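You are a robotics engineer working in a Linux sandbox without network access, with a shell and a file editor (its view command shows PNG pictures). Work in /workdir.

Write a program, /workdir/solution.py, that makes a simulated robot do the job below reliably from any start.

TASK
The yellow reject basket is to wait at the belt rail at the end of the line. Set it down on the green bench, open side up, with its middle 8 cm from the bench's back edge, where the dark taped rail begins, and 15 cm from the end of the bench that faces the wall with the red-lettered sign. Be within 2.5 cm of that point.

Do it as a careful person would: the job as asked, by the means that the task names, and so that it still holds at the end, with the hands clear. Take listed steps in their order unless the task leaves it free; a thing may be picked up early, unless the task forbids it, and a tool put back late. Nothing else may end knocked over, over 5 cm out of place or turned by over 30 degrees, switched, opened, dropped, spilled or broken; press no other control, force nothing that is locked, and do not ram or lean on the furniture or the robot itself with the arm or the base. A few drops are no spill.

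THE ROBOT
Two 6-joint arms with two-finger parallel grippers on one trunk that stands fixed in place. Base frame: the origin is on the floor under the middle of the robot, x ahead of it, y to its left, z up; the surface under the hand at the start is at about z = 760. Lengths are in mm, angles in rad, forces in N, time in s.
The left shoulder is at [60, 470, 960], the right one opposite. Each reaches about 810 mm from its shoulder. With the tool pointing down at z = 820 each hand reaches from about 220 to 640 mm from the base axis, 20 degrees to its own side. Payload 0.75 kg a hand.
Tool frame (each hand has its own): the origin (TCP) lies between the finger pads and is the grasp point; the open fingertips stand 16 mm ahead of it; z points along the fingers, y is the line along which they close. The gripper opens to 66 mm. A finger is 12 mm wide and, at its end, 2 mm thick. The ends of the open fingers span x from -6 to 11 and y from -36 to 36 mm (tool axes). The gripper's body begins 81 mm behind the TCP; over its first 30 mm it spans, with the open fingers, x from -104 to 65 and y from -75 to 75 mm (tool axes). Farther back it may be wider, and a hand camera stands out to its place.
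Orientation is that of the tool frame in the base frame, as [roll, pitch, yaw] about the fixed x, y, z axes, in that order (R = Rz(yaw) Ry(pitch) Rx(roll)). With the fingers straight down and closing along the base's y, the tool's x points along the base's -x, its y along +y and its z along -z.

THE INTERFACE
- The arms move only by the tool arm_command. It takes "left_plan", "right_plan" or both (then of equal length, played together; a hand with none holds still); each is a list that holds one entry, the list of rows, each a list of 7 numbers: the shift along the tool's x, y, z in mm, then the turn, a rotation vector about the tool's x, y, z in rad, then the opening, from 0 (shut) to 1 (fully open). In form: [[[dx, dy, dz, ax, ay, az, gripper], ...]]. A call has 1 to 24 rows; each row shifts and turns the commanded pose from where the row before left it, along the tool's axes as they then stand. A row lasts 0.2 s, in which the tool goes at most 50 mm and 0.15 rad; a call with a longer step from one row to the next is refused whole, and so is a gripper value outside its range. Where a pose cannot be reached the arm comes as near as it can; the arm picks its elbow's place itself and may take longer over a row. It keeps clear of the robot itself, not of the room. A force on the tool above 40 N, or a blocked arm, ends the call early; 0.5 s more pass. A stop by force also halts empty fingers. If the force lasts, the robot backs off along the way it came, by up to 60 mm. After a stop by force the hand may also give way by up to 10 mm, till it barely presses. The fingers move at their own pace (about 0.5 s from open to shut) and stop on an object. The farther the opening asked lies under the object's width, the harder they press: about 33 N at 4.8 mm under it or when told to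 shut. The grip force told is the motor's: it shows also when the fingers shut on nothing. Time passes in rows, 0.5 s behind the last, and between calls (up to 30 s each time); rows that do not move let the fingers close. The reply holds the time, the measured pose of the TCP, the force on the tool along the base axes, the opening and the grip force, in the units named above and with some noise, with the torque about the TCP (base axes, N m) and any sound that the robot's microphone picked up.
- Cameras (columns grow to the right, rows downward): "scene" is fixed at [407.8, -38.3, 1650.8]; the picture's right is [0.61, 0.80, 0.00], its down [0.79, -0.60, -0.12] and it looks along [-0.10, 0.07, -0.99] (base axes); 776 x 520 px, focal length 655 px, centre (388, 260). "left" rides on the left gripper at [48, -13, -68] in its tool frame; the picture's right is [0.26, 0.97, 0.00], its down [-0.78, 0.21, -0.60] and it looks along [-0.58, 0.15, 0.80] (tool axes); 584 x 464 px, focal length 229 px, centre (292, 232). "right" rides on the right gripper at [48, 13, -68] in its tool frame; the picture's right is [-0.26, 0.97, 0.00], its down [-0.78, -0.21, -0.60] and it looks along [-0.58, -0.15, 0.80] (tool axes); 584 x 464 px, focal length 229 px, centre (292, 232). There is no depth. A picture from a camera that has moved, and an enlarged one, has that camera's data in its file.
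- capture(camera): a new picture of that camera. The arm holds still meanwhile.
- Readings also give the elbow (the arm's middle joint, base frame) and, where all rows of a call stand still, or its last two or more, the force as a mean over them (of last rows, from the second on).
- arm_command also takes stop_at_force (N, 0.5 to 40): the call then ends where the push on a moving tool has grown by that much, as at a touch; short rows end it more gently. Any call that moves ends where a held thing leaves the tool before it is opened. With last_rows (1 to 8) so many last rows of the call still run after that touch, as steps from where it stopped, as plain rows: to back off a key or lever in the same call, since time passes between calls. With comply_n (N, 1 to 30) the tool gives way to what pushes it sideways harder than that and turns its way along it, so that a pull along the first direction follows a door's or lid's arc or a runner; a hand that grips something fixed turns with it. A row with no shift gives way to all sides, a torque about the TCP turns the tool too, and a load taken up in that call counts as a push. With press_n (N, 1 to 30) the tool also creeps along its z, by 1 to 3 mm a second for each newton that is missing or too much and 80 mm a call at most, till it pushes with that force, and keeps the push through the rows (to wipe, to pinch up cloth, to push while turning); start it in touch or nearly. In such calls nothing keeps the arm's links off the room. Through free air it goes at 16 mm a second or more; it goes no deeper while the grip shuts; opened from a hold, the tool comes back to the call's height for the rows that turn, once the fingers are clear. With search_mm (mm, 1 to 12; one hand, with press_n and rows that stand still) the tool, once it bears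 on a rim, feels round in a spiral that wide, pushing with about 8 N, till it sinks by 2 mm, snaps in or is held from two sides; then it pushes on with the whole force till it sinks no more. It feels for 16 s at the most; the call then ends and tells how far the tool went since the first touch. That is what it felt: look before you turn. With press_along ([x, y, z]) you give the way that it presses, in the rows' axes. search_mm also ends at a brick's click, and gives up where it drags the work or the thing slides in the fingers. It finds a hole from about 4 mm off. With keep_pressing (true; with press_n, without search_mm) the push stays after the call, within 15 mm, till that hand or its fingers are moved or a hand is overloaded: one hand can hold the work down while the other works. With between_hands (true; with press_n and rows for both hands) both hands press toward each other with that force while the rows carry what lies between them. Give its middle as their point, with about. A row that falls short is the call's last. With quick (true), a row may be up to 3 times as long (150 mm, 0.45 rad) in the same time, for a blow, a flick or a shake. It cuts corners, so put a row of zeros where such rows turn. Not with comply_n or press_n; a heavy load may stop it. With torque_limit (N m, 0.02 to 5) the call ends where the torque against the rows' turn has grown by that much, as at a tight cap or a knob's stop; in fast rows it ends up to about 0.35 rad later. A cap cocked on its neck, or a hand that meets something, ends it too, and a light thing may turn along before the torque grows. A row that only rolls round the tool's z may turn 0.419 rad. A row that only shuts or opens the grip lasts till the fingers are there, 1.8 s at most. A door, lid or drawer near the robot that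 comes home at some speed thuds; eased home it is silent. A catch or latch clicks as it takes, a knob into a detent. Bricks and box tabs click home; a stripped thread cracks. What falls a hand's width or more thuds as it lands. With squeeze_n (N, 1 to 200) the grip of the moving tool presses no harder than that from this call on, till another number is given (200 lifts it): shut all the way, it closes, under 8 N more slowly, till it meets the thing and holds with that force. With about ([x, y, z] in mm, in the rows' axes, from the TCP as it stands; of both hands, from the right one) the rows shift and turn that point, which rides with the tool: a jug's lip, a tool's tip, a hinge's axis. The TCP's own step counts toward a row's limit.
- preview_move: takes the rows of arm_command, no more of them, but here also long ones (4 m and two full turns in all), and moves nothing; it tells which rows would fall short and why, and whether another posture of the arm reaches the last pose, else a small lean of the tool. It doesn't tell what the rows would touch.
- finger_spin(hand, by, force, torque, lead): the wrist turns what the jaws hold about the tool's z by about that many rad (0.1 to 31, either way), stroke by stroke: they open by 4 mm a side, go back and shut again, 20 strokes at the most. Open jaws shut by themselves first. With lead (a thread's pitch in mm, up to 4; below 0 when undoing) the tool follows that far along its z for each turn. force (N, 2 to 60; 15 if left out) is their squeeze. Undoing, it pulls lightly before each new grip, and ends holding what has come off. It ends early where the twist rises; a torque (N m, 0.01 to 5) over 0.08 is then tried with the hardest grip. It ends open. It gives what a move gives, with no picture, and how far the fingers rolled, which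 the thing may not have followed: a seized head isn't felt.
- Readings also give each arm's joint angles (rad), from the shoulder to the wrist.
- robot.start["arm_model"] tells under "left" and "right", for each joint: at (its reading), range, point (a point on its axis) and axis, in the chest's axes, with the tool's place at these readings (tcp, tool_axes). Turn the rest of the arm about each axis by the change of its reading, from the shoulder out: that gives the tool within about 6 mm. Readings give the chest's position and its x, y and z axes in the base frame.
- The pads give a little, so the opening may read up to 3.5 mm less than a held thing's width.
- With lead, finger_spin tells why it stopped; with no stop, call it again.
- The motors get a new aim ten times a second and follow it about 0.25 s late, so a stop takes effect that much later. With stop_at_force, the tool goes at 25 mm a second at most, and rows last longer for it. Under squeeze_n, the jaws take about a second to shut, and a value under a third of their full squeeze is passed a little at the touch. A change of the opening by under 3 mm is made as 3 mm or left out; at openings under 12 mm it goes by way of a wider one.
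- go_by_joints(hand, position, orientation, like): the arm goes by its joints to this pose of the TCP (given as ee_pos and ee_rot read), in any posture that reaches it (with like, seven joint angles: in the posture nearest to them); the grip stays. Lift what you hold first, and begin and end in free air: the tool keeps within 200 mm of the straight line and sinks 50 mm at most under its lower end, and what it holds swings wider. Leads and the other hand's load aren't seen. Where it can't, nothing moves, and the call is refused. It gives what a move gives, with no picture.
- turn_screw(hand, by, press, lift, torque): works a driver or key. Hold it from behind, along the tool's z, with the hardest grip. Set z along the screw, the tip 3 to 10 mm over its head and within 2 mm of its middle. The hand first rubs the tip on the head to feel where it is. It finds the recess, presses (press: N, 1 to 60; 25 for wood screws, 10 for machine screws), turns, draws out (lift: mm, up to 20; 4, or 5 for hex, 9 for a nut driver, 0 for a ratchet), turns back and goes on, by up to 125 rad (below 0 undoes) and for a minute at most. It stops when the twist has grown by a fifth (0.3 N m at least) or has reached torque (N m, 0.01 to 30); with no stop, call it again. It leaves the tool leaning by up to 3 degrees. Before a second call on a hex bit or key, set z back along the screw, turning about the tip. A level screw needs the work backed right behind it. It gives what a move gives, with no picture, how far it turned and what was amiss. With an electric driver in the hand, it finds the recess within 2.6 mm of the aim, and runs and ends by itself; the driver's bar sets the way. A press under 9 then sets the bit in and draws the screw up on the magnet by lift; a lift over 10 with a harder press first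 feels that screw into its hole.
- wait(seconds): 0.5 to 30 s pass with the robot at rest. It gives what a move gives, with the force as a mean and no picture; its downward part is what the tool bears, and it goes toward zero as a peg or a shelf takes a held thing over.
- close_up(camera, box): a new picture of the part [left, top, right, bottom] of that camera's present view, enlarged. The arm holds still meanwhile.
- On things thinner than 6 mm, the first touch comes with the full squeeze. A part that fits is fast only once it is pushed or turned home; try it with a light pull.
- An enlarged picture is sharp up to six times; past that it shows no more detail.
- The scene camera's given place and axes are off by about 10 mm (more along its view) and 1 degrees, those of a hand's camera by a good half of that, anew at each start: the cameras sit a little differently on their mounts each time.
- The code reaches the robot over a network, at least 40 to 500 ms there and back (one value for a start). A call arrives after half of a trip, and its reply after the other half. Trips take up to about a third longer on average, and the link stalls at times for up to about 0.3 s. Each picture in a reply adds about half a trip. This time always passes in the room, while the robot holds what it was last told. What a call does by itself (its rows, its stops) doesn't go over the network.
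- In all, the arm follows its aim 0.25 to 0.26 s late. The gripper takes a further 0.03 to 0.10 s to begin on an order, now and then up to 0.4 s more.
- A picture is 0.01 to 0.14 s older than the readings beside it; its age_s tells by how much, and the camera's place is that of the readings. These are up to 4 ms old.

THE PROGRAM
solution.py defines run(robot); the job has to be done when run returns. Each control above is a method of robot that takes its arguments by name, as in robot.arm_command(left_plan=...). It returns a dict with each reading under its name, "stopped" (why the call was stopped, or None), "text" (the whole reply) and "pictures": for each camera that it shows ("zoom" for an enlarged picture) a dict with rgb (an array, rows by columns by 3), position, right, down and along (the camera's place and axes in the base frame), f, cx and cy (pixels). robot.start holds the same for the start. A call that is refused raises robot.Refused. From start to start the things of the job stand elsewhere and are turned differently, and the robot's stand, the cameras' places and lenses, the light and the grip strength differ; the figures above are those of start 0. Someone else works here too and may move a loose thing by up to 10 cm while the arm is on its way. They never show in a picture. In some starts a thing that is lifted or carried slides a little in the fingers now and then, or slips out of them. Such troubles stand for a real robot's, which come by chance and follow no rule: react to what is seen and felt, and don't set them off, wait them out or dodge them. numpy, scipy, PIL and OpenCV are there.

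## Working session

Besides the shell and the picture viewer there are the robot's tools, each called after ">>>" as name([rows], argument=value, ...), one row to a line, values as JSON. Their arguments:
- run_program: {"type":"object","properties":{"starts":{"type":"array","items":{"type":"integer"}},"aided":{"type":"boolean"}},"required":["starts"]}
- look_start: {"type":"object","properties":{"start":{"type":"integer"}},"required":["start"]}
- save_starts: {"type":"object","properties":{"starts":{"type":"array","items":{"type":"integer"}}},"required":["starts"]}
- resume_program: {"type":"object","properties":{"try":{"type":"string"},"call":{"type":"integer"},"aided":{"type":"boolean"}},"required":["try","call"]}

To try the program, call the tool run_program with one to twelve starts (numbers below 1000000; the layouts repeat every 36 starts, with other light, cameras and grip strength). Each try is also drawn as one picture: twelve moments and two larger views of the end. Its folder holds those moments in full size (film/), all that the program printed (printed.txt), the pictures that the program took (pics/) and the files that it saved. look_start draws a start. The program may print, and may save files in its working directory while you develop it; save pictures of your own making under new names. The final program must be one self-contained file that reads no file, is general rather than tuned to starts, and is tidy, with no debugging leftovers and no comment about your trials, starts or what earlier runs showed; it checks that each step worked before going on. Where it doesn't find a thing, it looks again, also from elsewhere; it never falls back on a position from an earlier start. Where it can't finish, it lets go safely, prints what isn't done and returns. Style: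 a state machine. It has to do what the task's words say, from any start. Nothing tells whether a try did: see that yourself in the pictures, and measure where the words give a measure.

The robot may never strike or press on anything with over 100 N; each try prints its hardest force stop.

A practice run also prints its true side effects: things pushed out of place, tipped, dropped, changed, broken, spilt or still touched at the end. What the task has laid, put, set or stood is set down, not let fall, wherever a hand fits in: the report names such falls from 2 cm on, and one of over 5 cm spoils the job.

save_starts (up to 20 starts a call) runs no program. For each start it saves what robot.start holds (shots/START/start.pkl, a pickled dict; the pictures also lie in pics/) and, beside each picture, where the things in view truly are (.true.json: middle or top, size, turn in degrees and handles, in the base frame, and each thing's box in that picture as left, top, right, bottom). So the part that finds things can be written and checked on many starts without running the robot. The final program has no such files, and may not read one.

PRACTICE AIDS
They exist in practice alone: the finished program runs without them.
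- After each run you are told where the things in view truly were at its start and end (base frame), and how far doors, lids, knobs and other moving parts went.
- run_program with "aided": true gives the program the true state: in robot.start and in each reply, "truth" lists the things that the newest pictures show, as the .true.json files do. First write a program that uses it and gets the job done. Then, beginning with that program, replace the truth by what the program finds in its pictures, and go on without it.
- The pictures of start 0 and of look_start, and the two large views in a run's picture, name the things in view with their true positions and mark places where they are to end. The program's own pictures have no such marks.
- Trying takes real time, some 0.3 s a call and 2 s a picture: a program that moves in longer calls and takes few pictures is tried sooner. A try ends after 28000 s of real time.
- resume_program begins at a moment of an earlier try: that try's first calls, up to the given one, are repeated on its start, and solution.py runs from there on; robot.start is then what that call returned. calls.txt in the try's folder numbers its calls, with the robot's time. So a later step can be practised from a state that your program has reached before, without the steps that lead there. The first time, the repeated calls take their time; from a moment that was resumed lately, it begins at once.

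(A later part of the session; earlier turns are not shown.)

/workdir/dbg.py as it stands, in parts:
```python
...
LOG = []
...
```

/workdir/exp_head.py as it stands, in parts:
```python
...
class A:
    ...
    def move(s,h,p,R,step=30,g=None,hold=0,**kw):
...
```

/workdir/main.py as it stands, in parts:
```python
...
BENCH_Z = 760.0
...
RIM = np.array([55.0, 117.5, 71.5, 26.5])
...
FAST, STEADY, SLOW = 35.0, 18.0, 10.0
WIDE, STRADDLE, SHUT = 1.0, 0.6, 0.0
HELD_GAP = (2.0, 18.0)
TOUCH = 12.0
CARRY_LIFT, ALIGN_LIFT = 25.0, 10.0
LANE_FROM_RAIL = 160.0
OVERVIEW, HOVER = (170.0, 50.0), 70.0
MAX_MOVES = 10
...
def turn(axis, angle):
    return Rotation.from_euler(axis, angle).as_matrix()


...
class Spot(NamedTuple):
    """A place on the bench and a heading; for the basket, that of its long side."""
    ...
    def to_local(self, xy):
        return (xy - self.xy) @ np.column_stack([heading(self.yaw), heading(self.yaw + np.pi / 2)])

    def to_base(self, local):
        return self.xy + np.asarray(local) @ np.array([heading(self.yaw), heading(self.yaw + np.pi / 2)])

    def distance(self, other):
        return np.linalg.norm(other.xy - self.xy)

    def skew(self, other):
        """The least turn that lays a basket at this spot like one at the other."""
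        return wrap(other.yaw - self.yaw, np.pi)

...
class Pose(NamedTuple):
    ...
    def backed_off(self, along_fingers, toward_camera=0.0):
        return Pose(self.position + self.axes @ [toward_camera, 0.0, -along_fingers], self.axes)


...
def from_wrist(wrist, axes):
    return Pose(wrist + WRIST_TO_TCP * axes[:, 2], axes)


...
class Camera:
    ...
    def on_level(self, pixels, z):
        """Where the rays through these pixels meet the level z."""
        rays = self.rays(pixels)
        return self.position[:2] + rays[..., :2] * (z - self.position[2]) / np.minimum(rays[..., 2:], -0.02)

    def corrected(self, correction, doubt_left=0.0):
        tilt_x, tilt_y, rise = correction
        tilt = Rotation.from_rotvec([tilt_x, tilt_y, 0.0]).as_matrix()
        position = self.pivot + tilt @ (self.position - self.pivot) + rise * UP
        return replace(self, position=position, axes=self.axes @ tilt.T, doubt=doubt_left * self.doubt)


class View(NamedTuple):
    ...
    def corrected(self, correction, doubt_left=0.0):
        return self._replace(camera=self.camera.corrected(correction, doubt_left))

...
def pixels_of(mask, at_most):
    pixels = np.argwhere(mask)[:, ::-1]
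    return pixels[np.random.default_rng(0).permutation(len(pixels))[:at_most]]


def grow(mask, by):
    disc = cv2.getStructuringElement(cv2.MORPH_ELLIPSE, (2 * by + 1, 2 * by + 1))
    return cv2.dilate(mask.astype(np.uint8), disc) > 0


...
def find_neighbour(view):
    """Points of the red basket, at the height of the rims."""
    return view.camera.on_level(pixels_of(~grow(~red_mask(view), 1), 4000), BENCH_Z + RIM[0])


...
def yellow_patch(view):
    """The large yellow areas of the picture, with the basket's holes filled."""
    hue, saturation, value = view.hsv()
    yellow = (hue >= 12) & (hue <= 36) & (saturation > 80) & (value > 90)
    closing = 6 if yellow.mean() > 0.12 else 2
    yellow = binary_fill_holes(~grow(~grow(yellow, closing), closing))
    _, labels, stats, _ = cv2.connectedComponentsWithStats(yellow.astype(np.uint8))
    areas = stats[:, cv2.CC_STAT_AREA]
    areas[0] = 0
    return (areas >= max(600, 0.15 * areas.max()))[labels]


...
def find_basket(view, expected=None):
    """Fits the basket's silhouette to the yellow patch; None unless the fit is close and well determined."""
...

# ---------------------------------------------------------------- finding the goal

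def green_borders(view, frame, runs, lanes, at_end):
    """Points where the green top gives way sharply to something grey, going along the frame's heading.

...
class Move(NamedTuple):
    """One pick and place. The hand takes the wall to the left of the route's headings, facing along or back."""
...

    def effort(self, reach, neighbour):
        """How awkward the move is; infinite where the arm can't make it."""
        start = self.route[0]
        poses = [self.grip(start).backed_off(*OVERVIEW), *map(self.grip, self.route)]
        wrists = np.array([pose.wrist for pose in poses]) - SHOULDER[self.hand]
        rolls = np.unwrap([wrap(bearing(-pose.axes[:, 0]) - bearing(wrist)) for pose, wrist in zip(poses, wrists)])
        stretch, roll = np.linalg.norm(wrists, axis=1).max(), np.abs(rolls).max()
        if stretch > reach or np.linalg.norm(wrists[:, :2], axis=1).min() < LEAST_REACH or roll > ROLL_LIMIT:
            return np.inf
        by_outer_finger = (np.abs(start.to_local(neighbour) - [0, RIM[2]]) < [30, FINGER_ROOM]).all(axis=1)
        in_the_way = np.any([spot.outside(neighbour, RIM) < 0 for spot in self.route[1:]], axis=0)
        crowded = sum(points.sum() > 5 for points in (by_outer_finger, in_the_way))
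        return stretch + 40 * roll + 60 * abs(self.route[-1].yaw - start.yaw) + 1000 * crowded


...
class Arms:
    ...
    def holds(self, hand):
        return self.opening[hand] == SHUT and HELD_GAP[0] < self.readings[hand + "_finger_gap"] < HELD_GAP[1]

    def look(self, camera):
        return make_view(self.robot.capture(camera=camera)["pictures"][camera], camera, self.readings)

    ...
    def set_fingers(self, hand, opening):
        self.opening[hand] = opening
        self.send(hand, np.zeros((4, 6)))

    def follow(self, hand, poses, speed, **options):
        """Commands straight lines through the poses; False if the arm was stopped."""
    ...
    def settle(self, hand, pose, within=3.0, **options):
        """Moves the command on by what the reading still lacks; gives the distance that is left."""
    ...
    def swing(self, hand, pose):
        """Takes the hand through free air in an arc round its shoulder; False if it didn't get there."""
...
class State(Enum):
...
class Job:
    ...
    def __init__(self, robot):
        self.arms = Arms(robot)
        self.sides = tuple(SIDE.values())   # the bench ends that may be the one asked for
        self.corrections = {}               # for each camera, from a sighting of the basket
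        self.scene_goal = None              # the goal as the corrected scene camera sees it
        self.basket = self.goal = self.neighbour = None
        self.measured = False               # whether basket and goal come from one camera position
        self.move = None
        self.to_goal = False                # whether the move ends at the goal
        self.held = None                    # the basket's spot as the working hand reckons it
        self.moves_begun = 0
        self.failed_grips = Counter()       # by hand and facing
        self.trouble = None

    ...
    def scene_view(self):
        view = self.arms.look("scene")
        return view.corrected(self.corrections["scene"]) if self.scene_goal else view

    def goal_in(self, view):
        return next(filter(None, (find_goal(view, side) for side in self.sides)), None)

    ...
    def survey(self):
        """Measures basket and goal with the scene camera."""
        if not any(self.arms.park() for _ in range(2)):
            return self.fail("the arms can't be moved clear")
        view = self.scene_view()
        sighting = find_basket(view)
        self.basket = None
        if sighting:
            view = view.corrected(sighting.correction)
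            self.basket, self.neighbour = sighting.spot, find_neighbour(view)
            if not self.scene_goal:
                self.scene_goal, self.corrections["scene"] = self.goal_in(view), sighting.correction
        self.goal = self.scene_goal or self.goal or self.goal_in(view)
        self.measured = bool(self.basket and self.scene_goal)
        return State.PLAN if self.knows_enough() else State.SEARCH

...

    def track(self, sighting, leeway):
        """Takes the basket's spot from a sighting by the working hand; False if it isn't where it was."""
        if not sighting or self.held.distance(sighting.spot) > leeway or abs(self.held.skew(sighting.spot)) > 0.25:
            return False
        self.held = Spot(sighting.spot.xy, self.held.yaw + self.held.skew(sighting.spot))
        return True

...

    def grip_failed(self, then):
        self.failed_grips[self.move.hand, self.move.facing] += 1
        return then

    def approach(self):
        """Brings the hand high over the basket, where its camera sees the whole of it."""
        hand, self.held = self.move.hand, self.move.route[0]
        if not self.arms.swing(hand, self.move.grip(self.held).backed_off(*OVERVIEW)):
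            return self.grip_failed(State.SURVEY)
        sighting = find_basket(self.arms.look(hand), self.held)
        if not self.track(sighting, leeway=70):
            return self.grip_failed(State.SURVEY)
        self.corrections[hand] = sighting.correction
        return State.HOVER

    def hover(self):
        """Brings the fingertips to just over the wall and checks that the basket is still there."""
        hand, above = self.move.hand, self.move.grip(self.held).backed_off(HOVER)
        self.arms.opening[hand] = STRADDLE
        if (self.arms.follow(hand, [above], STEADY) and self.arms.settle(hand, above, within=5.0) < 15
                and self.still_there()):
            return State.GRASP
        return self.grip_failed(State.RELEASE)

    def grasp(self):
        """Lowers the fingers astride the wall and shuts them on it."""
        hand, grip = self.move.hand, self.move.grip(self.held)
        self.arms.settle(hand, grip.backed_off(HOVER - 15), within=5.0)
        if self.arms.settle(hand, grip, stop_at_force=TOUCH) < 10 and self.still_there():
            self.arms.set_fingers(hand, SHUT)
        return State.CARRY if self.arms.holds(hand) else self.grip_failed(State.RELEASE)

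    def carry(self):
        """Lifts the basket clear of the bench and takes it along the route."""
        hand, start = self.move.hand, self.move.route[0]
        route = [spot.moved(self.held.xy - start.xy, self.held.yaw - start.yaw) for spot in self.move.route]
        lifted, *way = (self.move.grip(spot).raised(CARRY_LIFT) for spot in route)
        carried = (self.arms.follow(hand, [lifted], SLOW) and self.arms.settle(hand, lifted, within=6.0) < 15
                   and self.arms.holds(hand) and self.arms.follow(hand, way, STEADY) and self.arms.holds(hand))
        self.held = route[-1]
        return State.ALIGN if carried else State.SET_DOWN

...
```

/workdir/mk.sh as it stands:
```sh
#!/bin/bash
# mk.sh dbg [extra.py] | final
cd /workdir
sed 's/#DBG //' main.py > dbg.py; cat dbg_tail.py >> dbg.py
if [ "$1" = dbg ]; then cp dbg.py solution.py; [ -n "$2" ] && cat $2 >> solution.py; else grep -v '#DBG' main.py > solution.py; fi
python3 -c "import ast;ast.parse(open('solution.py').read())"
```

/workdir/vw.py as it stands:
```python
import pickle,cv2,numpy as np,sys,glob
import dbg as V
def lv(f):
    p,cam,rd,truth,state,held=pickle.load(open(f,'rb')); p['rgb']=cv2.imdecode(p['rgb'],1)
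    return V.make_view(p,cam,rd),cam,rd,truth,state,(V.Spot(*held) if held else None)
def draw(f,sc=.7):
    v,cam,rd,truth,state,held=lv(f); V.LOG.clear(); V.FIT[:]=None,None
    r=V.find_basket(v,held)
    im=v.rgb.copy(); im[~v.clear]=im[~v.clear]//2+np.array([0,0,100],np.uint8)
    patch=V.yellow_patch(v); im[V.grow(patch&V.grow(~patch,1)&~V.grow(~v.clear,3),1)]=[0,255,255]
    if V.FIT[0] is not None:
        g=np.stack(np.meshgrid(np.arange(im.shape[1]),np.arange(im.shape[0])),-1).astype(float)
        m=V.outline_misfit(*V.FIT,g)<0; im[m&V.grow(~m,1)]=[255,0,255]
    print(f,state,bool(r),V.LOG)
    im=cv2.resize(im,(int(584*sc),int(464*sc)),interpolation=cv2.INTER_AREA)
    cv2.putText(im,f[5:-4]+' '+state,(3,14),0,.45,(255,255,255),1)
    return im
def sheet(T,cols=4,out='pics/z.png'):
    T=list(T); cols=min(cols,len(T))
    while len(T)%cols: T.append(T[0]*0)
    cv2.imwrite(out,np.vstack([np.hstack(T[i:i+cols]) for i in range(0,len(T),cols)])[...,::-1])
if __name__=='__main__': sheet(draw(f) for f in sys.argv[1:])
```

```bash
cd /workdir; cat > why.py <<'E'
import sys,re,glob
for d in sys.argv[1:]:
    blocks=re.split(r'\n(?=[A-Z])',open(d+'/trace.txt').read())
    for a,b in zip(blocks,blocks[1:]):
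        sa,sb=a.split()[0],b.split()[0]
        if (sa,sb) in (('GRASP','RELEASE'),('HOVER','RELEASE'),('APPROACH','SURVEY'),('CARRY','SET_DOWN')):
            L=[l for l in a.split('\n')[1:] if 'EXTRA' not in l]
            mv=[l for l in L if ' F ' in l]
            print(d[5:],sa,len(mv),re.sub(r'F \[.*?\]','',mv[-1].strip())[:130],'|',' '.join(l.strip() for l in L if 'fit' in l))
E
python3 why.py runs/010_start*
```

```text
010_start0 GRASP 2 31 66.2 r 6 [385.0, -47.9, 797.5]  gap 40.1 [([388.0, 12.0, 790.0], -90.0, 0)] | fit [0.99, 0.97, 6.54, 1.45, 5.34, 19.92, 407.6, 14.97, 1.07]
010_start0 GRASP 5 47 98.5 r 2 [385.9, -49.6, 810.5]  gap 40.1 [([388.0, 12.0, 790.0], -90.0, 0)] stopped in row 2 (right hand): the force on the too | 
010_start0 GRASP 2 59 124.9 r 6 [384.0, -45.6, 797.8]  gap 40.1 [([388.0, 12.0, 790.0], -90.0, 0)] | fit [0.99, 0.96, 6.21, 1.22, 5.71, 19.9, 405.74, 14.11, 1.24]
010_start0 GRASP 5 75 158.3 r 3 [386.6, -50.2, 807.5]  gap 40.1 [([388.0, 12.0, 790.0], -90.0, 0)] stopped in row 3 (right hand): the force on the to | 
010_start0 GRASP 2 87 184.8 r 6 [385.4, -46.0, 798.8]  gap 40.1 [([388.0, 12.0, 790.0], -90.0, 0)] | fit [0.96, 0.99, 5.59, 1.1, 4.91, 15.22, 398.77, 14.31, 1.24]
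010_start0 GRASP 5 103 217.6 r 2 [387.1, -48.5, 811.1]  gap 40.1 [([388.0, 12.0, 790.0], -90.0, 0)] stopped in row 2 (right hand): the force on the t | 
010_start0 GRASP 2 115 243.9 r 6 [385.5, -46.8, 798.3]  gap 40.1 [([388.0, 12.0, 790.0], -90.0, 0)] | fit [1.0, 0.99, 6.53, 1.41, 3.91, 14.93, 404.1, 14.76, 181.14]
010_start0 GRASP 5 131 276.2 r 3 [385.0, -51.3, 813.9]  gap 40.1 [([388.0, 12.0, 790.0], -90.0, 0)] stopped in row 3 (right hand): the force on the t | 
010_start0 GRASP 2 143 303.1 r 6 [385.4, -46.2, 798.4]  gap 40.1 [([388.0, 12.0, 790.0], -90.0, 0)] | fit [0.97, 0.99, 5.84, 1.18, 4.87, 15.45, 399.79, 14.42, 1.23]
010_start12 GRASP 3 13 30.7 l 1 [504.6, 298.1, 797.6]  gap 39.9 [([511.0, 243.0, 791.0], -90.0, 0)] | fit [0.86, 0.98, 3.93, -1.7, 13.05, 21.94, 506.34, 237.9, 178.76]
010_start12 GRASP 3 25 54.3 l 1 [502.9, 298.5, 796.0]  gap 39.9 [([511.0, 243.0, 791.0], -90.0, 0)] | fit [0.94, 0.97, 1.01, -2.91, 7.92, 23.67, 531.32, 237.27, -0.75]
010_start12 HOVER 1 51 112.4 r 7 [435.3, -70.8, 867.5]  gap 39.9 [([439.0, 10.0, 790.0], -90.0, 0)] | fit [0.96, 0.99, 1.46, 5.91, 0.58, -17.68, 456.99, 13.37, 1.31]
010_start12 HOVER 1 59 133.0 r 7 [435.4, -70.8, 867.8]  gap 39.9 [([439.0, 10.0, 790.0], -90.0, 0)] | fit [0.96, 0.99, 1.47, 6.07, 0.59, -18.56, 457.48, 13.5, 1.36]
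010_start12 GRASP 5 75 167.4 r 2 [437.3, -51.1, 810.5]  gap 39.9 [([439.0, 10.0, 790.0], -90.0, 0)] stopped in row 2 (right hand): the force on the to | 
010_start12 GRASP 8 94 207.0 r 4 [432.7, -52.8, 813.2]  gap 39.9 [([439.0, 10.0, 790.0], -90.0, 0)] stopped in row 4 (right hand): the force on the to | 
010_start12 HOVER 2 103 230.2 r 2 [437.6, -67.1, 866.7]  gap 39.9 [([439.0, 10.0, 790.0], -90.0, 0)] | fit [0.94, 0.99, 1.59, 5.47, 0.02, -15.84, 459.06, 13.94, 1.35]
010_start12 GRASP 5 119 263.9 r 3 [438.9, -51.4, 817.8]  gap 39.9 [([439.0, 10.0, 790.0], -90.0, 0)] stopped in row 3 (right hand): the force on the t | 
010_start12 HOVER 2 128 287.0 r 1 [436.1, -68.6, 863.1]  gap 39.9 [([439.0, 10.0, 790.0], -90.0, 0)] | fit [0.96, 0.99, 1.67, 5.67, 0.13, -16.92, 458.35, 13.31, 1.39]
010_start13 GRASP 8 19 38.4 l 5 [322.9, 98.1, 832.5]  gap 40.1 [([318.0, 172.0, 790.0], -90.0, 0)] stopped in row 2 (left hand): the force on the tool | 
010_start13 HOVER 1 49 109.8 r 7 [400.7, -87.6, 863.2]  gap 40.1 [([407.0, -12.0, 790.0], 89.0, 0)] | fit [0.8, 0.96, 1.65, 1.89, 0.04, -5.82, 427.67, -4.54, 180.56]
010_start21 GRASP 2 12 26.4 r 6 [455.0, -161.7, 798.8]  gap 40.0 [([450.0, -96.0, 790.0], -90.0, 0)] | fit [0.97, 0.96, 1.07, 2.81, 6.6, 24.57, 483.87, -97.77, 0.13]
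010_start21 GRASP 5 28 53.9 r 2 [438.8, -158.5, 807.8]  gap 40.0 [([450.0, -96.0, 790.0], -90.0, 0)] | fit [0.9, 0.99, 1.87, -4.67, -3.81, 10.34, 434.2, -93.51, 181.43]
010_start21 GRASP 2 41 79.0 r 6 [453.7, -159.6, 796.7]  gap 40.0 [([450.0, -96.0, 790.0], -90.0, 0)] | fit [0.62, 0.96, 0.45, -1.13, 5.2, 28.17, 502.48, -98.8, 0.64]
010_start21 GRASP 5 57 107.0 r 1 [437.5, -159.3, 804.6]  gap 40.0 [([450.0, -96.0, 790.0], -90.0, 0)] | fit [0.86, 0.99, 2.03, -4.4, -3.68, 9.0, 433.29, -92.6, 181.51]
010_start21 GRASP 2 70 132.0 r 6 [454.5, -158.9, 798.7]  gap 40.0 [([450.0, -96.0, 790.0], -90.0, 0)] | fit [0.83, 0.98, 0.91, 1.94, 4.92, 20.96, 484.49, -98.92, 180.47]
010_start33 HOVER 2 10 23.7 l 1 [382.4, 241.0, 864.6]  gap 40.0 [([390.0, 64.0, 790.0], -88.0, 0)] | fit [1.0, 1.0, 3.05, -0.24, -0.41, 1.03, 411.55, 66.25, 179.28]
010_start33 GRASP 3 22 47.0 r 1 [398.9, 1.3, 799.0]  gap 40.0 [([390.0, 64.0, 790.0], -88.0, 0)] | fit [0.97, 0.95, 6.01, 1.08, 4.23, 11.15, 407.91, 63.46, 182.88]
010_start78 GRASP 5 37 76.5 r 1 [446.9, -37.8, 792.2]  gap 39.9 [([441.0, 20.0, 790.0], 91.0, 0)] | fit [0.87, 0.97, 1.91, 3.07, 10.16, 30.04, 469.8, 23.23, 180.75]
010_start78 GRASP 3 50 101.3 r 1 [447.9, -36.2, 798.1]  gap 39.9 [([441.0, 20.0, 790.0], 91.0, 0)] | fit [0.83, 0.99, 1.81, 1.07, 5.98, 22.72, 473.02, 22.79, 180.9]
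010_start78 GRASP 5 64 127.3 r 1 [444.8, -38.3, 789.6]  gap 39.9 [([441.0, 20.0, 790.0], 91.0, 0)] stopped in row 1 (right hand): the force on the too | fit [0.86, 0.98, 3.25, 1.4, 14.47, 35.51, 461.01, 22.83, 181.06]
010_start78 GRASP 2 76 151.1 r 6 [445.3, -37.7, 798.3]  gap 39.9 [([441.0, 20.0, 790.0], 91.0, 0)] | fit [0.85, 0.97, 2.25, 2.11, 7.83, 26.01, 468.52, 23.23, 180.79]
010_start78 GRASP 2 88 174.9 r 6 [442.9, -37.6, 797.7]  gap 39.9 [([441.0, 20.0, 790.0], 91.0, 0)] | fit [0.84, 0.97, 1.67, 2.34, 7.91, 25.57, 467.21, 23.24, 180.78]
010_start78 GRASP 2 100 198.7 r 6 [446.6, -39.1, 797.0]  gap 39.9 [([441.0, 20.0, 790.0], 91.0, 0)] | fit [0.87, 0.98, 2.04, 2.59, 7.53, 25.71, 470.99, 23.95, 180.52]
010_start78 GRASP 2 112 222.5 r 6 [443.8, -38.3, 797.7]  gap 39.9 [([441.0, 20.0, 790.0], 91.0, 0)] | fit [0.8, 0.95, 1.64, 2.75, 9.43, 28.7, 465.82, 23.49, 180.78]
010_start78 GRASP 2 124 246.3 r 6 [445.1, -38.1, 798.5]  gap 39.9 [([441.0, 20.0, 790.0], 91.0, 0)] | fit [0.84, 0.97, 1.8, 2.34, 7.5, 24.85, 468.9, 23.69, 180.71]
```

```bash
cd /workdir; python3 - <<'E'
from vw import *
sheet([draw(f,.9) for f in ['runs/010_start0/v032_right.pkl','runs/010_start12/v052_right.pkl','runs/010_start21/v042_right.pkl','runs/010_start78/v051_right.pkl','runs/010_start13/v050_right.pkl','runs/010_start12/v050_right.pkl']],3)
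E
grep -A12 -E '^   40 ' runs/010_start0/trace.txt | cut -c1-130;  grep -A14 -E '^   9 ' runs/010_start13/trace.txt | cut -c1-130
```

```text
runs/010_start0/v032_right.pkl GRASP False [[0.99, 0.97, 12.63, 0.08, 10.14, 23.01, 401.21, 14.84, 181.04]]
runs/010_start12/v052_right.pkl HOVER True [[0.96, 0.99, 2.01, 7.01, 3.45, -12.48, 455.04, 14.03, 1.17]]
runs/010_start21/v042_right.pkl GRASP False [[0.77, 0.98, 8.4, 0.84, 16.54, 17.76, 447.15, -99.0, 180.59]]
runs/010_start78/v051_right.pkl GRASP True [[0.83, 0.98, 11.79, 0.36, 10.7, 14.58, 455.08, 22.55, 180.72]]
runs/010_start13/v050_right.pkl HOVER True [[0.81, 0.96, 2.48, 2.17, 1.58, -22.34, 427.28, -5.0, 180.54]]
runs/010_start12/v050_right.pkl APPROACH True [[0.88, 0.95, 1.0, 0.34, 3.04, 7.62, 435.72, 13.71, 181.47]]
   40 88.1 r 7 [405.6, -68.0, 873.5] F [1.8, 1.3, 6.2] gap 40.1 [([388.0, 12.0, 790.0], -90.0, 0)] 
   41 89.0 r 1 [402.5, -68.6, 863.0] F [-3.0, -3.8, 3.2] gap 40.1 [([388.0, 12.0, 790.0], -90.0, 0)] 
   42 capture right [([388.0, 12.0, 790.0], -90.0, 0)]
     fit [0.9, 0.98, 1.15, -0.57, 2.76, -3.63, 385.08, 15.46, 1.25]
GRASP
   43 91.7 r 3 [387.4, -60.6, 851.1] F [1.6, 1.8, 4.6] gap 40.1 [([388.0, 12.0, 790.0], -90.0, 0)] 
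   44 94.0 r 6 [384.1, -55.0, 816.7] F [8.6, 8.9, -2.3] gap 40.1 [([388.0, 12.0, 790.0], -90.0, 0)] stopped in row 4 (right hand):
   45 95.5 r 3 [385.1, -52.5, 816.2] F [4.5, 4.7, -0.5] gap 40.1 [([388.0, 12.0, 790.0], -90.0, 0)] stopped in row 3 (right hand):
   46 97.0 r 2 [384.5, -51.3, 810.8] F [7.6, 8.7, -1.9] gap 40.1 [([388.0, 12.0, 790.0], -90.0, 0)] stopped in row 2 (right hand):
   47 98.5 r 2 [385.9, -49.6, 810.5] F [3.6, 4.7, -1.1] gap 40.1 [([388.0, 12.0, 790.0], -90.0, 0)] stopped in row 2 (right hand):
RELEASE
   48 100.0 r 4 [385.9, -49.6, 810.5] F [3.7, 4.5, -1.0] gap 40.1 [([388.0, 12.0, 790.0], -90.0, 0)] 
      EXTRA {'left_mean force': [-0.28, 0.37, -0.85], 'right_mean force': [3.67, 4.46, -0.87]}
   9 26.5 l 7 [313.4, 82.4, 868.7] F [-9.9, 15.5, 1.1] gap 40.1 [([318.0, 172.0, 790.0], -90.0, 0)] 
   10 27.5 l 1 [316.2, 79.8, 863.9] F [-9.2, 16.7, 1.1] gap 40.1 [([318.0, 172.0, 790.0], -90.0, 0)] 
   11 capture left [([318.0, 172.0, 790.0], -90.0, 0)]
     fit [1.0, 0.99, 0.93, -1.95, 0.12, 4.16, 326.8, 169.7, 176.77]
GRASP
   12 29.8 l 2 [324.9, 88.3, 852.0] F [3.8, -6.3, 4.1] gap 40.1 [([318.0, 172.0, 790.0], -90.0, 0)] 
   13 30.8 l 1 [322.8, 93.1, 844.9] F [4.8, -11.1, 1.9] gap 40.1 [([318.0, 172.0, 790.0], -90.0, 0)] 
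   14 31.9 l 1 [321.6, 95.5, 844.7] F [-2.9, 6.1, -3.6] gap 40.1 [([318.0, 172.0, 790.0], -90.0, 0)] 
   15 32.9 l 1 [321.7, 95.3, 845.5] F [2.1, -3.0, -5.0] gap 40.1 [([318.0, 172.0, 790.0], -90.0, 0)] 
   16 34.4 l 5 [322.3, 94.1, 842.4] F [-1.3, 2.2, -2.3] gap 40.1 [([318.0, 172.0, 790.0], -90.0, 0)] stopped in row 2 (left hand):
   17 35.6 l 5 [323.1, 94.3, 839.1] F [-1.1, 1.4, -2.0] gap 40.1 [([318.0, 172.0, 790.0], -90.0, 0)] stopped in row 1 (left hand):
   18 37.0 l 5 [323.5, 95.4, 836.6] F [-0.8, -0.9, -1.1] gap 40.1 [([318.0, 172.0, 790.0], -90.0, 0)] stopped in row 2 (left hand)
   19 38.4 l 5 [322.9, 98.1, 832.5] F [-1.9, 4.5, -2.2] gap 40.1 [([318.0, 172.0, 790.0], -90.0, 0)] stopped in row 2 (left hand):
RELEASE
   20 40.1 l 4 [322.9, 98.1, 832.6] F [-2.9, 5.2, -2.8] gap 40.1 [([318.0, 172.0, 790.0], -90.0, 0)] 
```

View /workdir/pics/z.png

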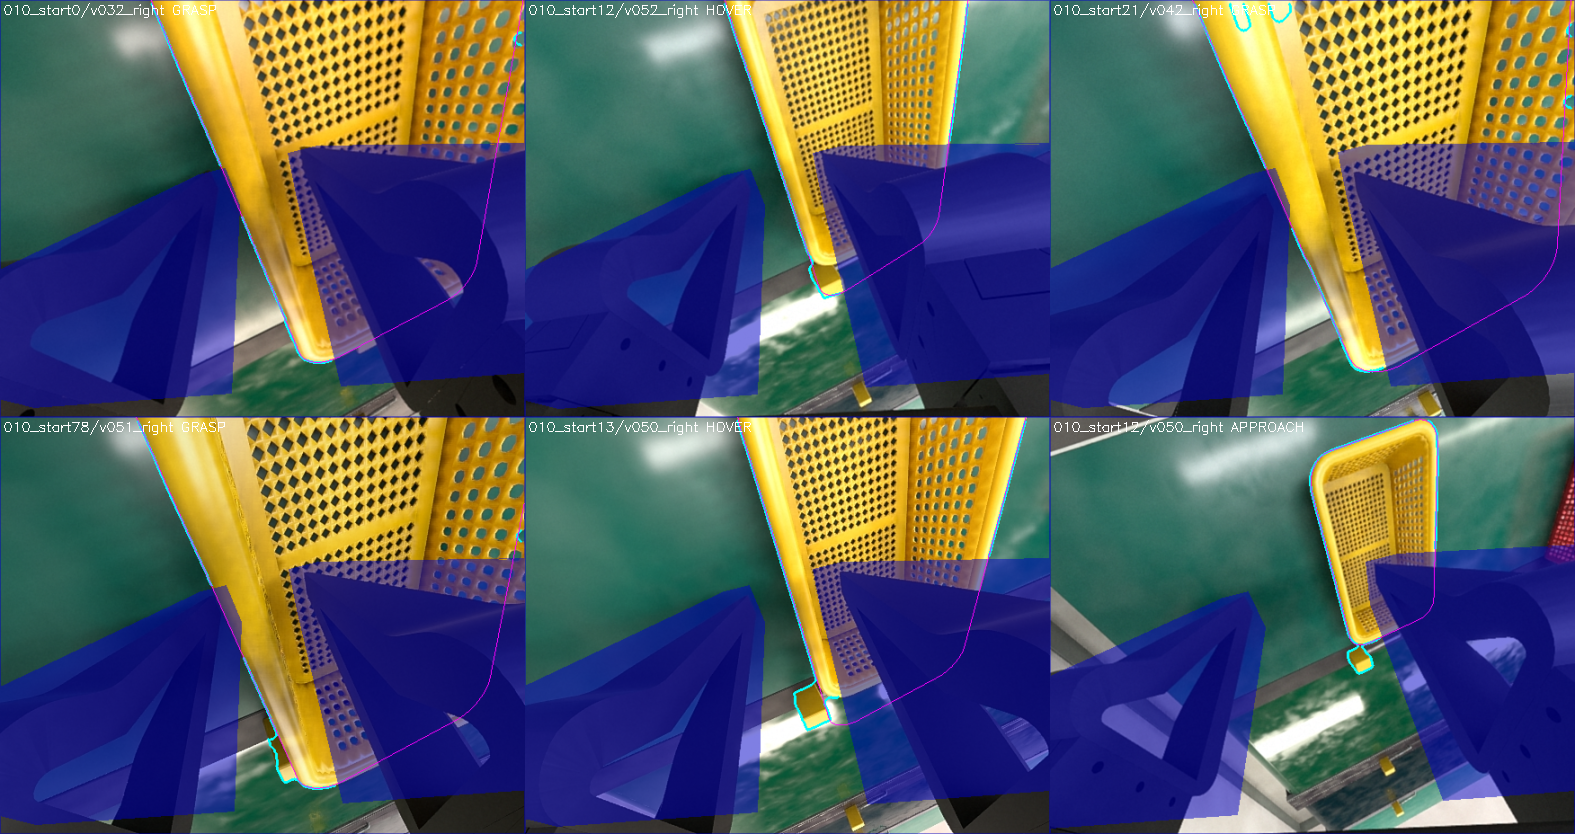

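```bash
cd /workdir; python3 - <<'E'
s=open('main.py').read()
def rep(a,b,n=1):
    global s
    assert s.count(a)==n,(a,s.count(a))
    s=s.replace(a,b)
rep('''    closing = 6 if yellow.mean() > 0.12 else 2
    yellow = binary_fill_holes(~grow(~grow(yellow, closing), closing))
''','''    yellow = binary_fill_holes(~grow(~grow(yellow, 2), 2))
''')
rep('''

# ---------------------------------------------------------------- finding the goal
''','''

def wall_offset(view, spot):
    """From close by, how much farther left the basket's left wall runs than it would at this spot.

    None unless a straight stretch of rim is there.
    """
    xy = view.camera.on_level(pixels_of(yellow_patch(view), 100000), BENCH_Z + RIM[0])
    along, across = (spot.to_local(xy) - [0, RIM[2]]).T
    strips = [across[(np.abs(along - middle) < 5) & (np.abs(across) < 35)] for middle in range(-75, 76, 10)]
    edges = np.array([np.percentile(strip, 99) for strip in strips if len(strip) > 20])
    #DBG LOG.append(('wall', edges.round(0).tolist()))
    if len(edges) < 9 or (np.abs(edges - np.median(edges)) < 6).sum() < 9:
        return None
    return np.median(edges)


# ---------------------------------------------------------------- finding the goal
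''')
rep('''    def effort(self, reach, neighbour):
''','''    def overview(self, spot):
        """Drawn back from the grip and leaning further, so that the basket shows between the fingers."""
        drawn_back = self.grip(spot).backed_off(170, 50)
        return from_wrist(drawn_back.wrist, drawn_back.axes @ turn("x", self.facing * 0.14))

    def effort(self, reach, neighbour):
''')
rep("self.grip(start).backed_off(*OVERVIEW)","self.overview(start)")
rep("OVERVIEW, HOVER = (170.0, 50.0), 70.0","HOVER = 70.0")
rep("TOUCH = 12.0","TOUCH = 26.0")
rep('''        self.scene_goal = None              # the goal as the corrected scene camera sees it
''','''        self.scene_basket = self.scene_goal = None  # as the corrected scene camera sees them
''')
rep('''if self.scene_goal else view
''','''if "scene" in self.corrections else view
''')
rep('''        self.basket = None
        if sighting:
            view = view.corrected(sighting.correction)
            self.basket, self.neighbour = sighting.spot, find_neighbour(view)
            if not self.scene_goal:
                self.scene_goal, self.corrections["scene"] = self.goal_in(view), sighting.correction
''','''        self.basket = self.scene_basket = sighting and sighting.spot
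        if sighting:
            view = view.corrected(sighting.correction)
            self.corrections.setdefault("scene", sighting.correction)
            self.neighbour = find_neighbour(view)
            self.scene_goal = self.scene_goal or self.goal_in(view)
''')
a=s.index('    def track('); b=s.index('    def carry(self)')
s=s[:a]+'''    def grip_failed(self, then):
        self.failed_grips[self.move.hand, self.move.facing] += 1
        return then

    def wall_in_line(self, leeway):
        """Whether the wall runs in line with the fingers; if so, the basket's spot is refined by it."""
        hand = self.move.hand
        offset = wall_offset(self.arms.look(hand).corrected(self.corrections[hand]), self.held)
        if offset is None or abs(offset) > leeway:
            return False
        self.held = Spot(self.held.to_base([0, offset]), self.held.yaw)
        return True

    def seen_elsewhere(self):
        """Whether the scene camera shows that the basket has been moved since the survey."""
        sighting = self.scene_basket and find_basket(self.scene_view(), self.scene_basket)
        return bool(sighting) and sighting.spot.distance(self.scene_basket) > 20

    def approach(self):
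        """Brings the hand high over the basket, where its camera sees the whole of it."""
        hand, start = self.move.hand, self.move.route[0]
        sighting = self.arms.swing(hand, self.move.overview(start)) and find_basket(self.arms.look(hand), start)
        if not sighting or start.distance(sighting.spot) > 70 or abs(start.skew(sighting.spot)) > 0.25:
            return self.grip_failed(State.SURVEY)
        self.held = Spot(sighting.spot.xy, start.yaw + start.skew(sighting.spot))
        self.corrections[hand] = sighting.correction
        return State.HOVER

    def hover(self):
        """Brings the fingertips to just over the wall and checks that it is still there."""
        hand, above = self.move.hand, self.move.grip(self.held).backed_off(HOVER)
        self.arms.opening[hand] = STRADDLE
        if (self.arms.follow(hand, [above], STEADY) and self.arms.settle(hand, above, within=6.0) < 15
                and self.wall_in_line(15)):
            return State.GRASP
        return self.grip_failed(State.RELEASE)

    def grasp(self):
        """Lowers the fingers astride the wall and shuts them on it."""
        hand, grip = self.move.hand, self.move.grip(self.held)
        self.arms.settle(hand, grip.backed_off(HOVER - 15), within=8.0)
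        if (self.arms.settle(hand, grip, within=4.0, stop_at_force=TOUCH) < 10
                and self.wall_in_line(15) and not self.seen_elsewhere()):
            self.arms.set_fingers(hand, SHUT)
        return State.CARRY if self.arms.holds(hand) else self.grip_failed(State.RELEASE)

'''+s[b:]
rep('''    def corrected(self, correction, doubt_left=0.0):
''','''    def corrected(self, correction):
''',2)
rep("doubt=doubt_left * self.doubt)","doubt=np.zeros(3))")
rep("(correction, doubt_left))","(correction))")
open('main.py','w').write(s)
E
./mk.sh dbg; python3 -c "
from dbg import *
for f in (1,-1):
    m=Move('left',f,[]);s=Spot(np.array([400,200.]),0.);print(m.grip(s).position,m.grip(s).axes[:,2],m.overview(s).position,m.overview(s).axes[:,2])
"
```

```text
[400.  260.5 798. ] [ 0.         -0.30901699 -0.95105652] [350.         287.09489604 970.16487466] [ 0.         -0.43870696 -0.89863018]
[400.  260.5 798. ] [-3.78436673e-17 -3.09016994e-01 -9.51056516e-01] [450.         287.09489604 970.16487466] [-5.37261074e-17 -4.38706959e-01 -8.98630182e-01]
```

>>> run_program(starts=[0,21,13,12,33,78], aided=true)

```text
start 0: the program ran to its end; ended at 112 s after 59 calls; force stops 0; side effects: none; picture: runs/011_start0/film.png
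truly, at the start (base frame, mm): yellow reject basket middle [445.0, 182.0, 790.0], turned -90.0 degrees; long green bench middle [374.0, 2199.0, 745.0], turned -90.0 degrees; wide red basket middle [370.0, 550.0, 791.0], turned -90.0 degrees
truly, at the end (base frame, mm): yellow reject basket middle [471.0, -151.0, 790.0], turned -180.0 degrees; long green bench middle [374.0, 2199.0, 745.0], turned -90.0 degrees; wide red basket middle [370.0, 550.0, 791.0], turned -90.0 degrees
find surv plan appr hove rele surv plan appr hove gras carr alig set_ rele surv plan appr hove gras carr alig set_ rele surv plan Done: the basket stands 2 mm from its goal.

start 21: the program ran to its end; ended at 50 s after 26 calls; force stops 0; side effects: none; picture: runs/011_start21/film.png
truly, at the start (base frame, mm): yellow reject basket middle [450.0, -96.0, 790.0], turned -90.0 degrees; long green bench middle [424.0, 2149.0, 745.0], turned -90.0 degrees; wide red basket middle [420.0, 273.0, 791.0], turned -90.0 degrees
truly, at the end (base frame, mm): yellow reject basket middle [516.0, -197.0, 790.0], turned 179.0 degrees; long green bench middle [424.0, 2149.0, 745.0], turned -90.0 degrees
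find surv plan appr hove gras carr alig set_ rele surv plan Done: the basket stands 1 mm from its goal.

start 13: the program ran to its end; ended at 87 s after 41 calls; force stops 0; side effects: none; picture: runs/011_start13/film.png
truly, at the start (base frame, mm): yellow reject basket middle [318.0, 172.0, 790.0], turned -90.0 degrees; long green bench middle [374.0, 2099.0, 745.0], turned -90.0 degrees; wide red basket middle [370.0, 368.0, 791.0], turned -90.0 degrees
truly, at the end (base frame, mm): yellow reject basket middle [466.0, -248.0, 790.0], turned 178.0 degrees; long green bench middle [374.0, 2099.0, 745.0], turned -90.0 degrees; wide red basket middle [370.0, 368.0, 791.0], turned -90.0 degrees
find surv plan appr hove rele surv plan appr hove gras carr alig set_ rele surv plan Done: the basket stands 1 mm from its goal.

start 12: the program ran to its end; ended at 104 s after 53 calls; force stops 0; side effects: none; picture: runs/011_start12/film.png
truly, at the start (base frame, mm): yellow reject basket middle [511.0, 243.0, 791.0], turned -90.0 degrees; long green bench middle [424.0, 2149.0, 745.0], turned -90.0 degrees; wide red basket middle [506.0, 450.0, 792.0], turned -90.0 degrees
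truly, at the end (base frame, mm): yellow reject basket middle [515.0, -201.0, 790.0], turned -180.0 degrees; long green bench middle [424.0, 2149.0, 745.0], turned -90.0 degrees; wide red basket middle [506.0, 450.0, 792.0], turned -90.0 degrees
find surv plan appr hove gras carr alig set_ rele surv plan appr hove gras carr alig set_ rele surv plan Done: the basket stands 2 mm from its goal.

start 33: the program ran to its end; ended at 74 s after 40 calls; force stops 0; side effects: none; picture: runs/011_start33/film.png
truly, at the start (base frame, mm): yellow reject basket middle [382.0, 150.0, 790.0], turned -90.0 degrees; long green bench middle [424.0, 1949.0, 745.0], turned -90.0 degrees
truly, at the end (base frame, mm): yellow reject basket middle [514.0, -400.0, 790.0], turned 180.0 degrees; long green bench middle [424.0, 1949.0, 745.0], turned -90.0 degrees; wide red basket middle [420.0, 440.0, 791.0], turned -90.0 degrees
find surv plan appr hove rele surv plan appr hove gras carr alig set_ rele surv plan Done: the basket stands 3 mm from its goal.

start 78: the program ran to its end; ended at 99 s after 53 calls; force stops 0; side effects: none; picture: runs/011_start78/film.png
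truly, at the start (base frame, mm): yellow reject basket middle [343.0, 256.0, 790.0], turned -90.0 degrees; long green bench middle [374.0, 2149.0, 745.0], turned -90.0 degrees; wide red basket middle [413.0, 450.0, 791.0], turned -90.0 degrees
truly, at the end (base frame, mm): yellow reject basket middle [471.0, -200.0, 790.0], turned 0.0 degrees; long green bench middle [374.0, 2149.0, 745.0], turned -90.0 degrees; wide red basket middle [413.0, 450.0, 791.0], turned -90.0 degrees
find surv plan appr hove gras carr alig set_ rele surv plan appr hove gras carr alig set_ rele surv plan Done: the basket stands 1 mm from its goal.
```

View /workdir/runs/011_start78/film.png

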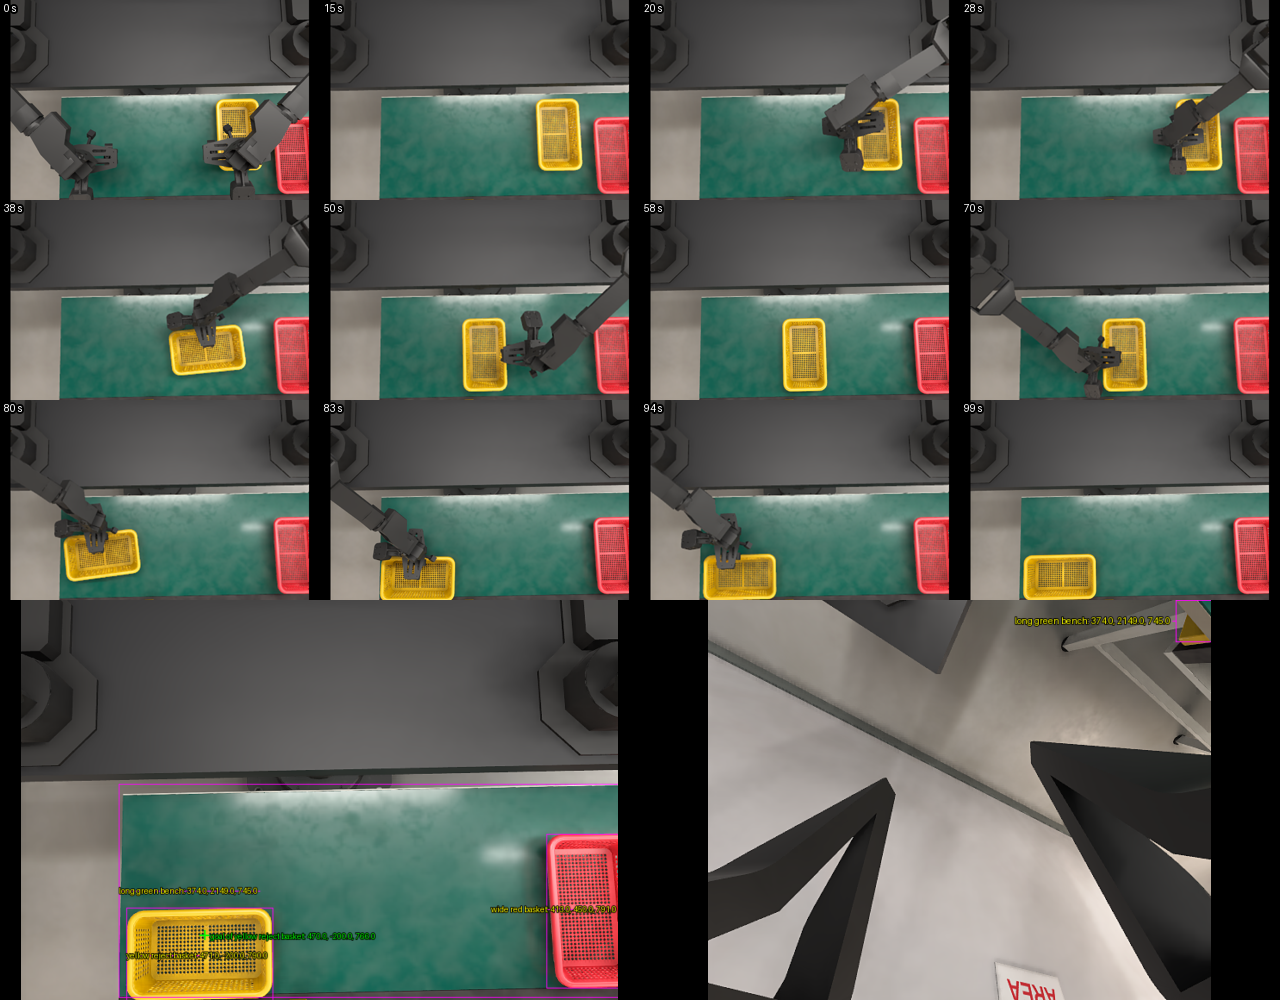

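>>> run_program(starts=[1,3,5,7,15,16,18,20,30,31,34,93], aided=true)

```text
start 1: the program ran to its end; ended at 84 s after 46 calls; force stops 0; side effects: none; picture: runs/012_start1/film.png
truly, at the start (base frame, mm): yellow reject basket middle [404.0, 380.0, 790.0], turned -90.0 degrees; long green bench middle [374.0, 2249.0, 745.0], turned -90.0 degrees
truly, at the end (base frame, mm): yellow reject basket middle [468.0, -99.0, 790.0], turned 180.0 degrees; long green bench middle [374.0, 2249.0, 745.0], turned -90.0 degrees; wide red basket middle [370.0, 708.0, 791.0], turned -90.0 degrees
find surv plan appr hove gras carr alig set_ rele surv plan appr hove gras carr alig set_ rele surv plan Done: the basket stands 3 mm from its goal.

start 3: the program ran to its end; ended at 110 s after 63 calls; force stops 0; side effects: none; picture: runs/012_start3/film.png
truly, at the start (base frame, mm): yellow reject basket middle [334.0, 139.0, 790.0], turned -90.0 degrees; long green bench middle [374.0, 2099.0, 745.0], turned -90.0 degrees; wide red basket middle [370.0, 360.0, 791.0], turned -90.0 degrees
truly, at the end (base frame, mm): yellow reject basket middle [473.0, -246.0, 790.0], turned 180.0 degrees; long green bench middle [374.0, 2099.0, 745.0], turned -90.0 degrees; wide red basket middle [370.0, 360.0, 791.0], turned -90.0 degrees
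find surv plan appr hove rele surv plan appr hove gras carr alig set_ rele surv plan appr hove gras carr alig set_ rele surv plan Done: the basket stands 8 mm from its goal.

start 5: the program ran to its end; ended at 130 s after 65 calls; force stops 0; side effects: none; picture: runs/012_start5/film.png
truly, at the start (base frame, mm): yellow reject basket middle [422.0, 92.0, 790.0], turned -90.0 degrees; long green bench middle [374.0, 2149.0, 745.0], turned -90.0 degrees; wide red basket middle [370.0, 405.0, 791.0], turned -90.0 degrees
truly, at the end (base frame, mm): yellow reject basket middle [466.0, -198.0, 790.0], turned -180.0 degrees; long green bench middle [374.0, 2149.0, 745.0], turned -90.0 degrees; wide red basket middle [370.0, 405.0, 791.0], turned -90.0 degrees
find surv plan appr hove rele surv plan appr hove gras carr alig set_ rele surv plan appr hove gras carr alig set_ rele surv plan Done: the basket stands 1 mm from its goal.

start 7: the program ran to its end; ended at 90 s after 56 calls; force stops 0; side effects: none; picture: runs/012_start7/film.png
truly, at the start (base frame, mm): yellow reject basket middle [340.0, 129.0, 790.0], turned -90.0 degrees; long green bench middle [424.0, 2149.0, 745.0], turned -90.0 degrees
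truly, at the end (base frame, mm): yellow reject basket middle [512.0, -201.0, 790.0], turned 180.0 degrees; long green bench middle [424.0, 2149.0, 745.0], turned -90.0 degrees
find surv plan appr hove gras carr alig set_ rele surv plan appr hove gras carr alig set_ rele surv plan Done: the basket stands 5 mm from its goal.

start 15: the program ran to its end; ended at 92 s after 55 calls; force stops 0; side effects: none; picture: runs/012_start15/film.png
truly, at the start (base frame, mm): yellow reject basket middle [462.0, 390.0, 791.0], turned -90.0 degrees; long green bench middle [374.0, 2199.0, 745.0], turned -90.0 degrees
truly, at the end (base frame, mm): yellow reject basket middle [470.0, -149.0, 790.0], turned 179.0 degrees; long green bench middle [374.0, 2199.0, 745.0], turned -90.0 degrees; wide red basket middle [370.0, 700.0, 791.0], turned -90.0 degrees
find surv plan appr hove gras carr alig set_ rele surv plan appr hove gras carr alig set_ rele surv plan Done: the basket stands 2 mm from its goal.

start 16: the program ran to its end; ended at 93 s after 56 calls; force stops 0; side effects: none; picture: runs/012_start16/film.png
truly, at the start (base frame, mm): yellow reject basket middle [318.0, 187.0, 790.0], turned -90.0 degrees; long green bench middle [374.0, 2299.0, 745.0], turned -90.0 degrees
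truly, at the end (base frame, mm): yellow reject basket middle [470.0, -50.0, 790.0], turned 179.0 degrees; long green bench middle [374.0, 2299.0, 745.0], turned -90.0 degrees; wide red basket middle [316.0, 600.0, 791.0], turned -90.0 degrees
find surv plan appr hove gras carr alig set_ rele surv plan appr hove gras carr alig set_ rele surv plan Done: the basket stands 2 mm from its goal.

start 18: the program ran to its end; ended at 95 s after 51 calls; force stops 0; side effects: none; picture: runs/012_start18/film.png
truly, at the start (base frame, mm): yellow reject basket middle [417.0, 276.0, 790.0], turned -90.0 degrees; long green bench middle [374.0, 2199.0, 745.0], turned -90.0 degrees; wide red basket middle [452.0, 500.0, 792.0], turned -90.0 degrees
truly, at the end (base frame, mm): yellow reject basket middle [468.0, -152.0, 790.0], turned 180.0 degrees; long green bench middle [374.0, 2199.0, 745.0], turned -90.0 degrees; wide red basket middle [452.0, 500.0, 792.0], turned -90.0 degrees
find surv plan appr hove gras carr alig set_ rele surv plan appr hove gras carr alig set_ rele surv plan Done: the basket stands 2 mm from its goal.

start 20: the program ran to its end; ended at 97 s after 56 calls; force stops 0; side effects: none; picture: runs/012_start20/film.png
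truly, at the start (base frame, mm): yellow reject basket middle [348.0, -60.0, 790.0], turned -90.0 degrees; long green bench middle [424.0, 2149.0, 745.0], turned -90.0 degrees; wide red basket middle [420.0, 259.0, 791.0], turned -90.0 degrees
truly, at the end (base frame, mm): yellow reject basket middle [519.0, -199.0, 790.0], turned 180.0 degrees; long green bench middle [424.0, 2149.0, 745.0], turned -90.0 degrees
find surv plan appr hove gras carr alig set_ rele surv plan appr hove gras carr alig set_ rele surv plan Done: the basket stands 4 mm from its goal.

start 30: the program ran to its end; ended at 87 s after 53 calls; force stops 0; side effects: none; picture: runs/012_start30/film.png
truly, at the start (base frame, mm): yellow reject basket middle [489.0, 95.0, 790.0], turned -90.0 degrees; long green bench middle [424.0, 2049.0, 745.0], turned -90.0 degrees; wide red basket middle [420.0, 404.0, 791.0], turned -90.0 degrees
truly, at the end (base frame, mm): yellow reject basket middle [519.0, -301.0, 790.0], turned 179.0 degrees; long green bench middle [424.0, 2049.0, 745.0], turned -90.0 degrees; wide red basket middle [420.0, 404.0, 791.0], turned -90.0 degrees
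find surv plan appr hove gras carr alig set_ rele surv plan appr hove gras carr alig set_ rele surv plan Done: the basket stands 2 mm from its goal.

start 31: the program ran to its end; ended at 81 s after 47 calls; force stops 0; side effects: none; picture: runs/012_start31/film.png
truly, at the start (base frame, mm): yellow reject basket middle [404.0, 188.0, 790.0], turned -90.0 degrees; long green bench middle [374.0, 2199.0, 745.0], turned -90.0 degrees; wide red basket middle [370.0, 384.0, 791.0], turned -90.0 degrees
truly, at the end (base frame, mm): yellow reject basket middle [469.0, -145.0, 790.0], turned 180.0 degrees; long green bench middle [374.0, 2199.0, 745.0], turned -90.0 degrees; wide red basket middle [370.0, 384.0, 791.0], turned -90.0 degrees
find surv plan appr hove gras carr alig set_ rele surv plan appr hove gras carr alig set_ rele surv plan Done: the basket stands 3 mm from its goal.

start 34: the program ran to its end; ended at 84 s after 48 calls; force stops 0; side effects: none; picture: runs/012_start34/film.png
truly, at the start (base frame, mm): yellow reject basket middle [448.0, 61.0, 790.0], turned -90.0 degrees; long green bench middle [374.0, 2199.0, 745.0], turned -90.0 degrees; wide red basket middle [458.0, 500.0, 792.0], turned -90.0 degrees
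truly, at the end (base frame, mm): yellow reject basket middle [468.0, -147.0, 790.0], turned -180.0 degrees; long green bench middle [374.0, 2199.0, 745.0], turned -90.0 degrees
find surv plan appr hove gras carr alig set_ rele surv plan appr hove gras carr alig set_ rele surv plan Done: the basket stands 2 mm from its goal.

start 93: the program ran to its end; ended at 79 s after 44 calls; force stops 0; side effects: none; picture: runs/012_start93/film.png
truly, at the start (base frame, mm): yellow reject basket middle [450.0, -96.0, 790.0], turned -90.0 degrees; long green bench middle [424.0, 2149.0, 745.0], turned -90.0 degrees; wide red basket middle [420.0, 273.0, 791.0], turned -90.0 degrees
truly, at the end (base frame, mm): yellow reject basket middle [515.0, -199.0, 790.0], turned 180.0 degrees; long green bench middle [424.0, 2149.0, 745.0], turned -90.0 degrees
find surv plan appr hove gras rele surv plan appr hove gras carr alig set_ rele surv plan Done: the basket stands 2 mm from its goal.
```

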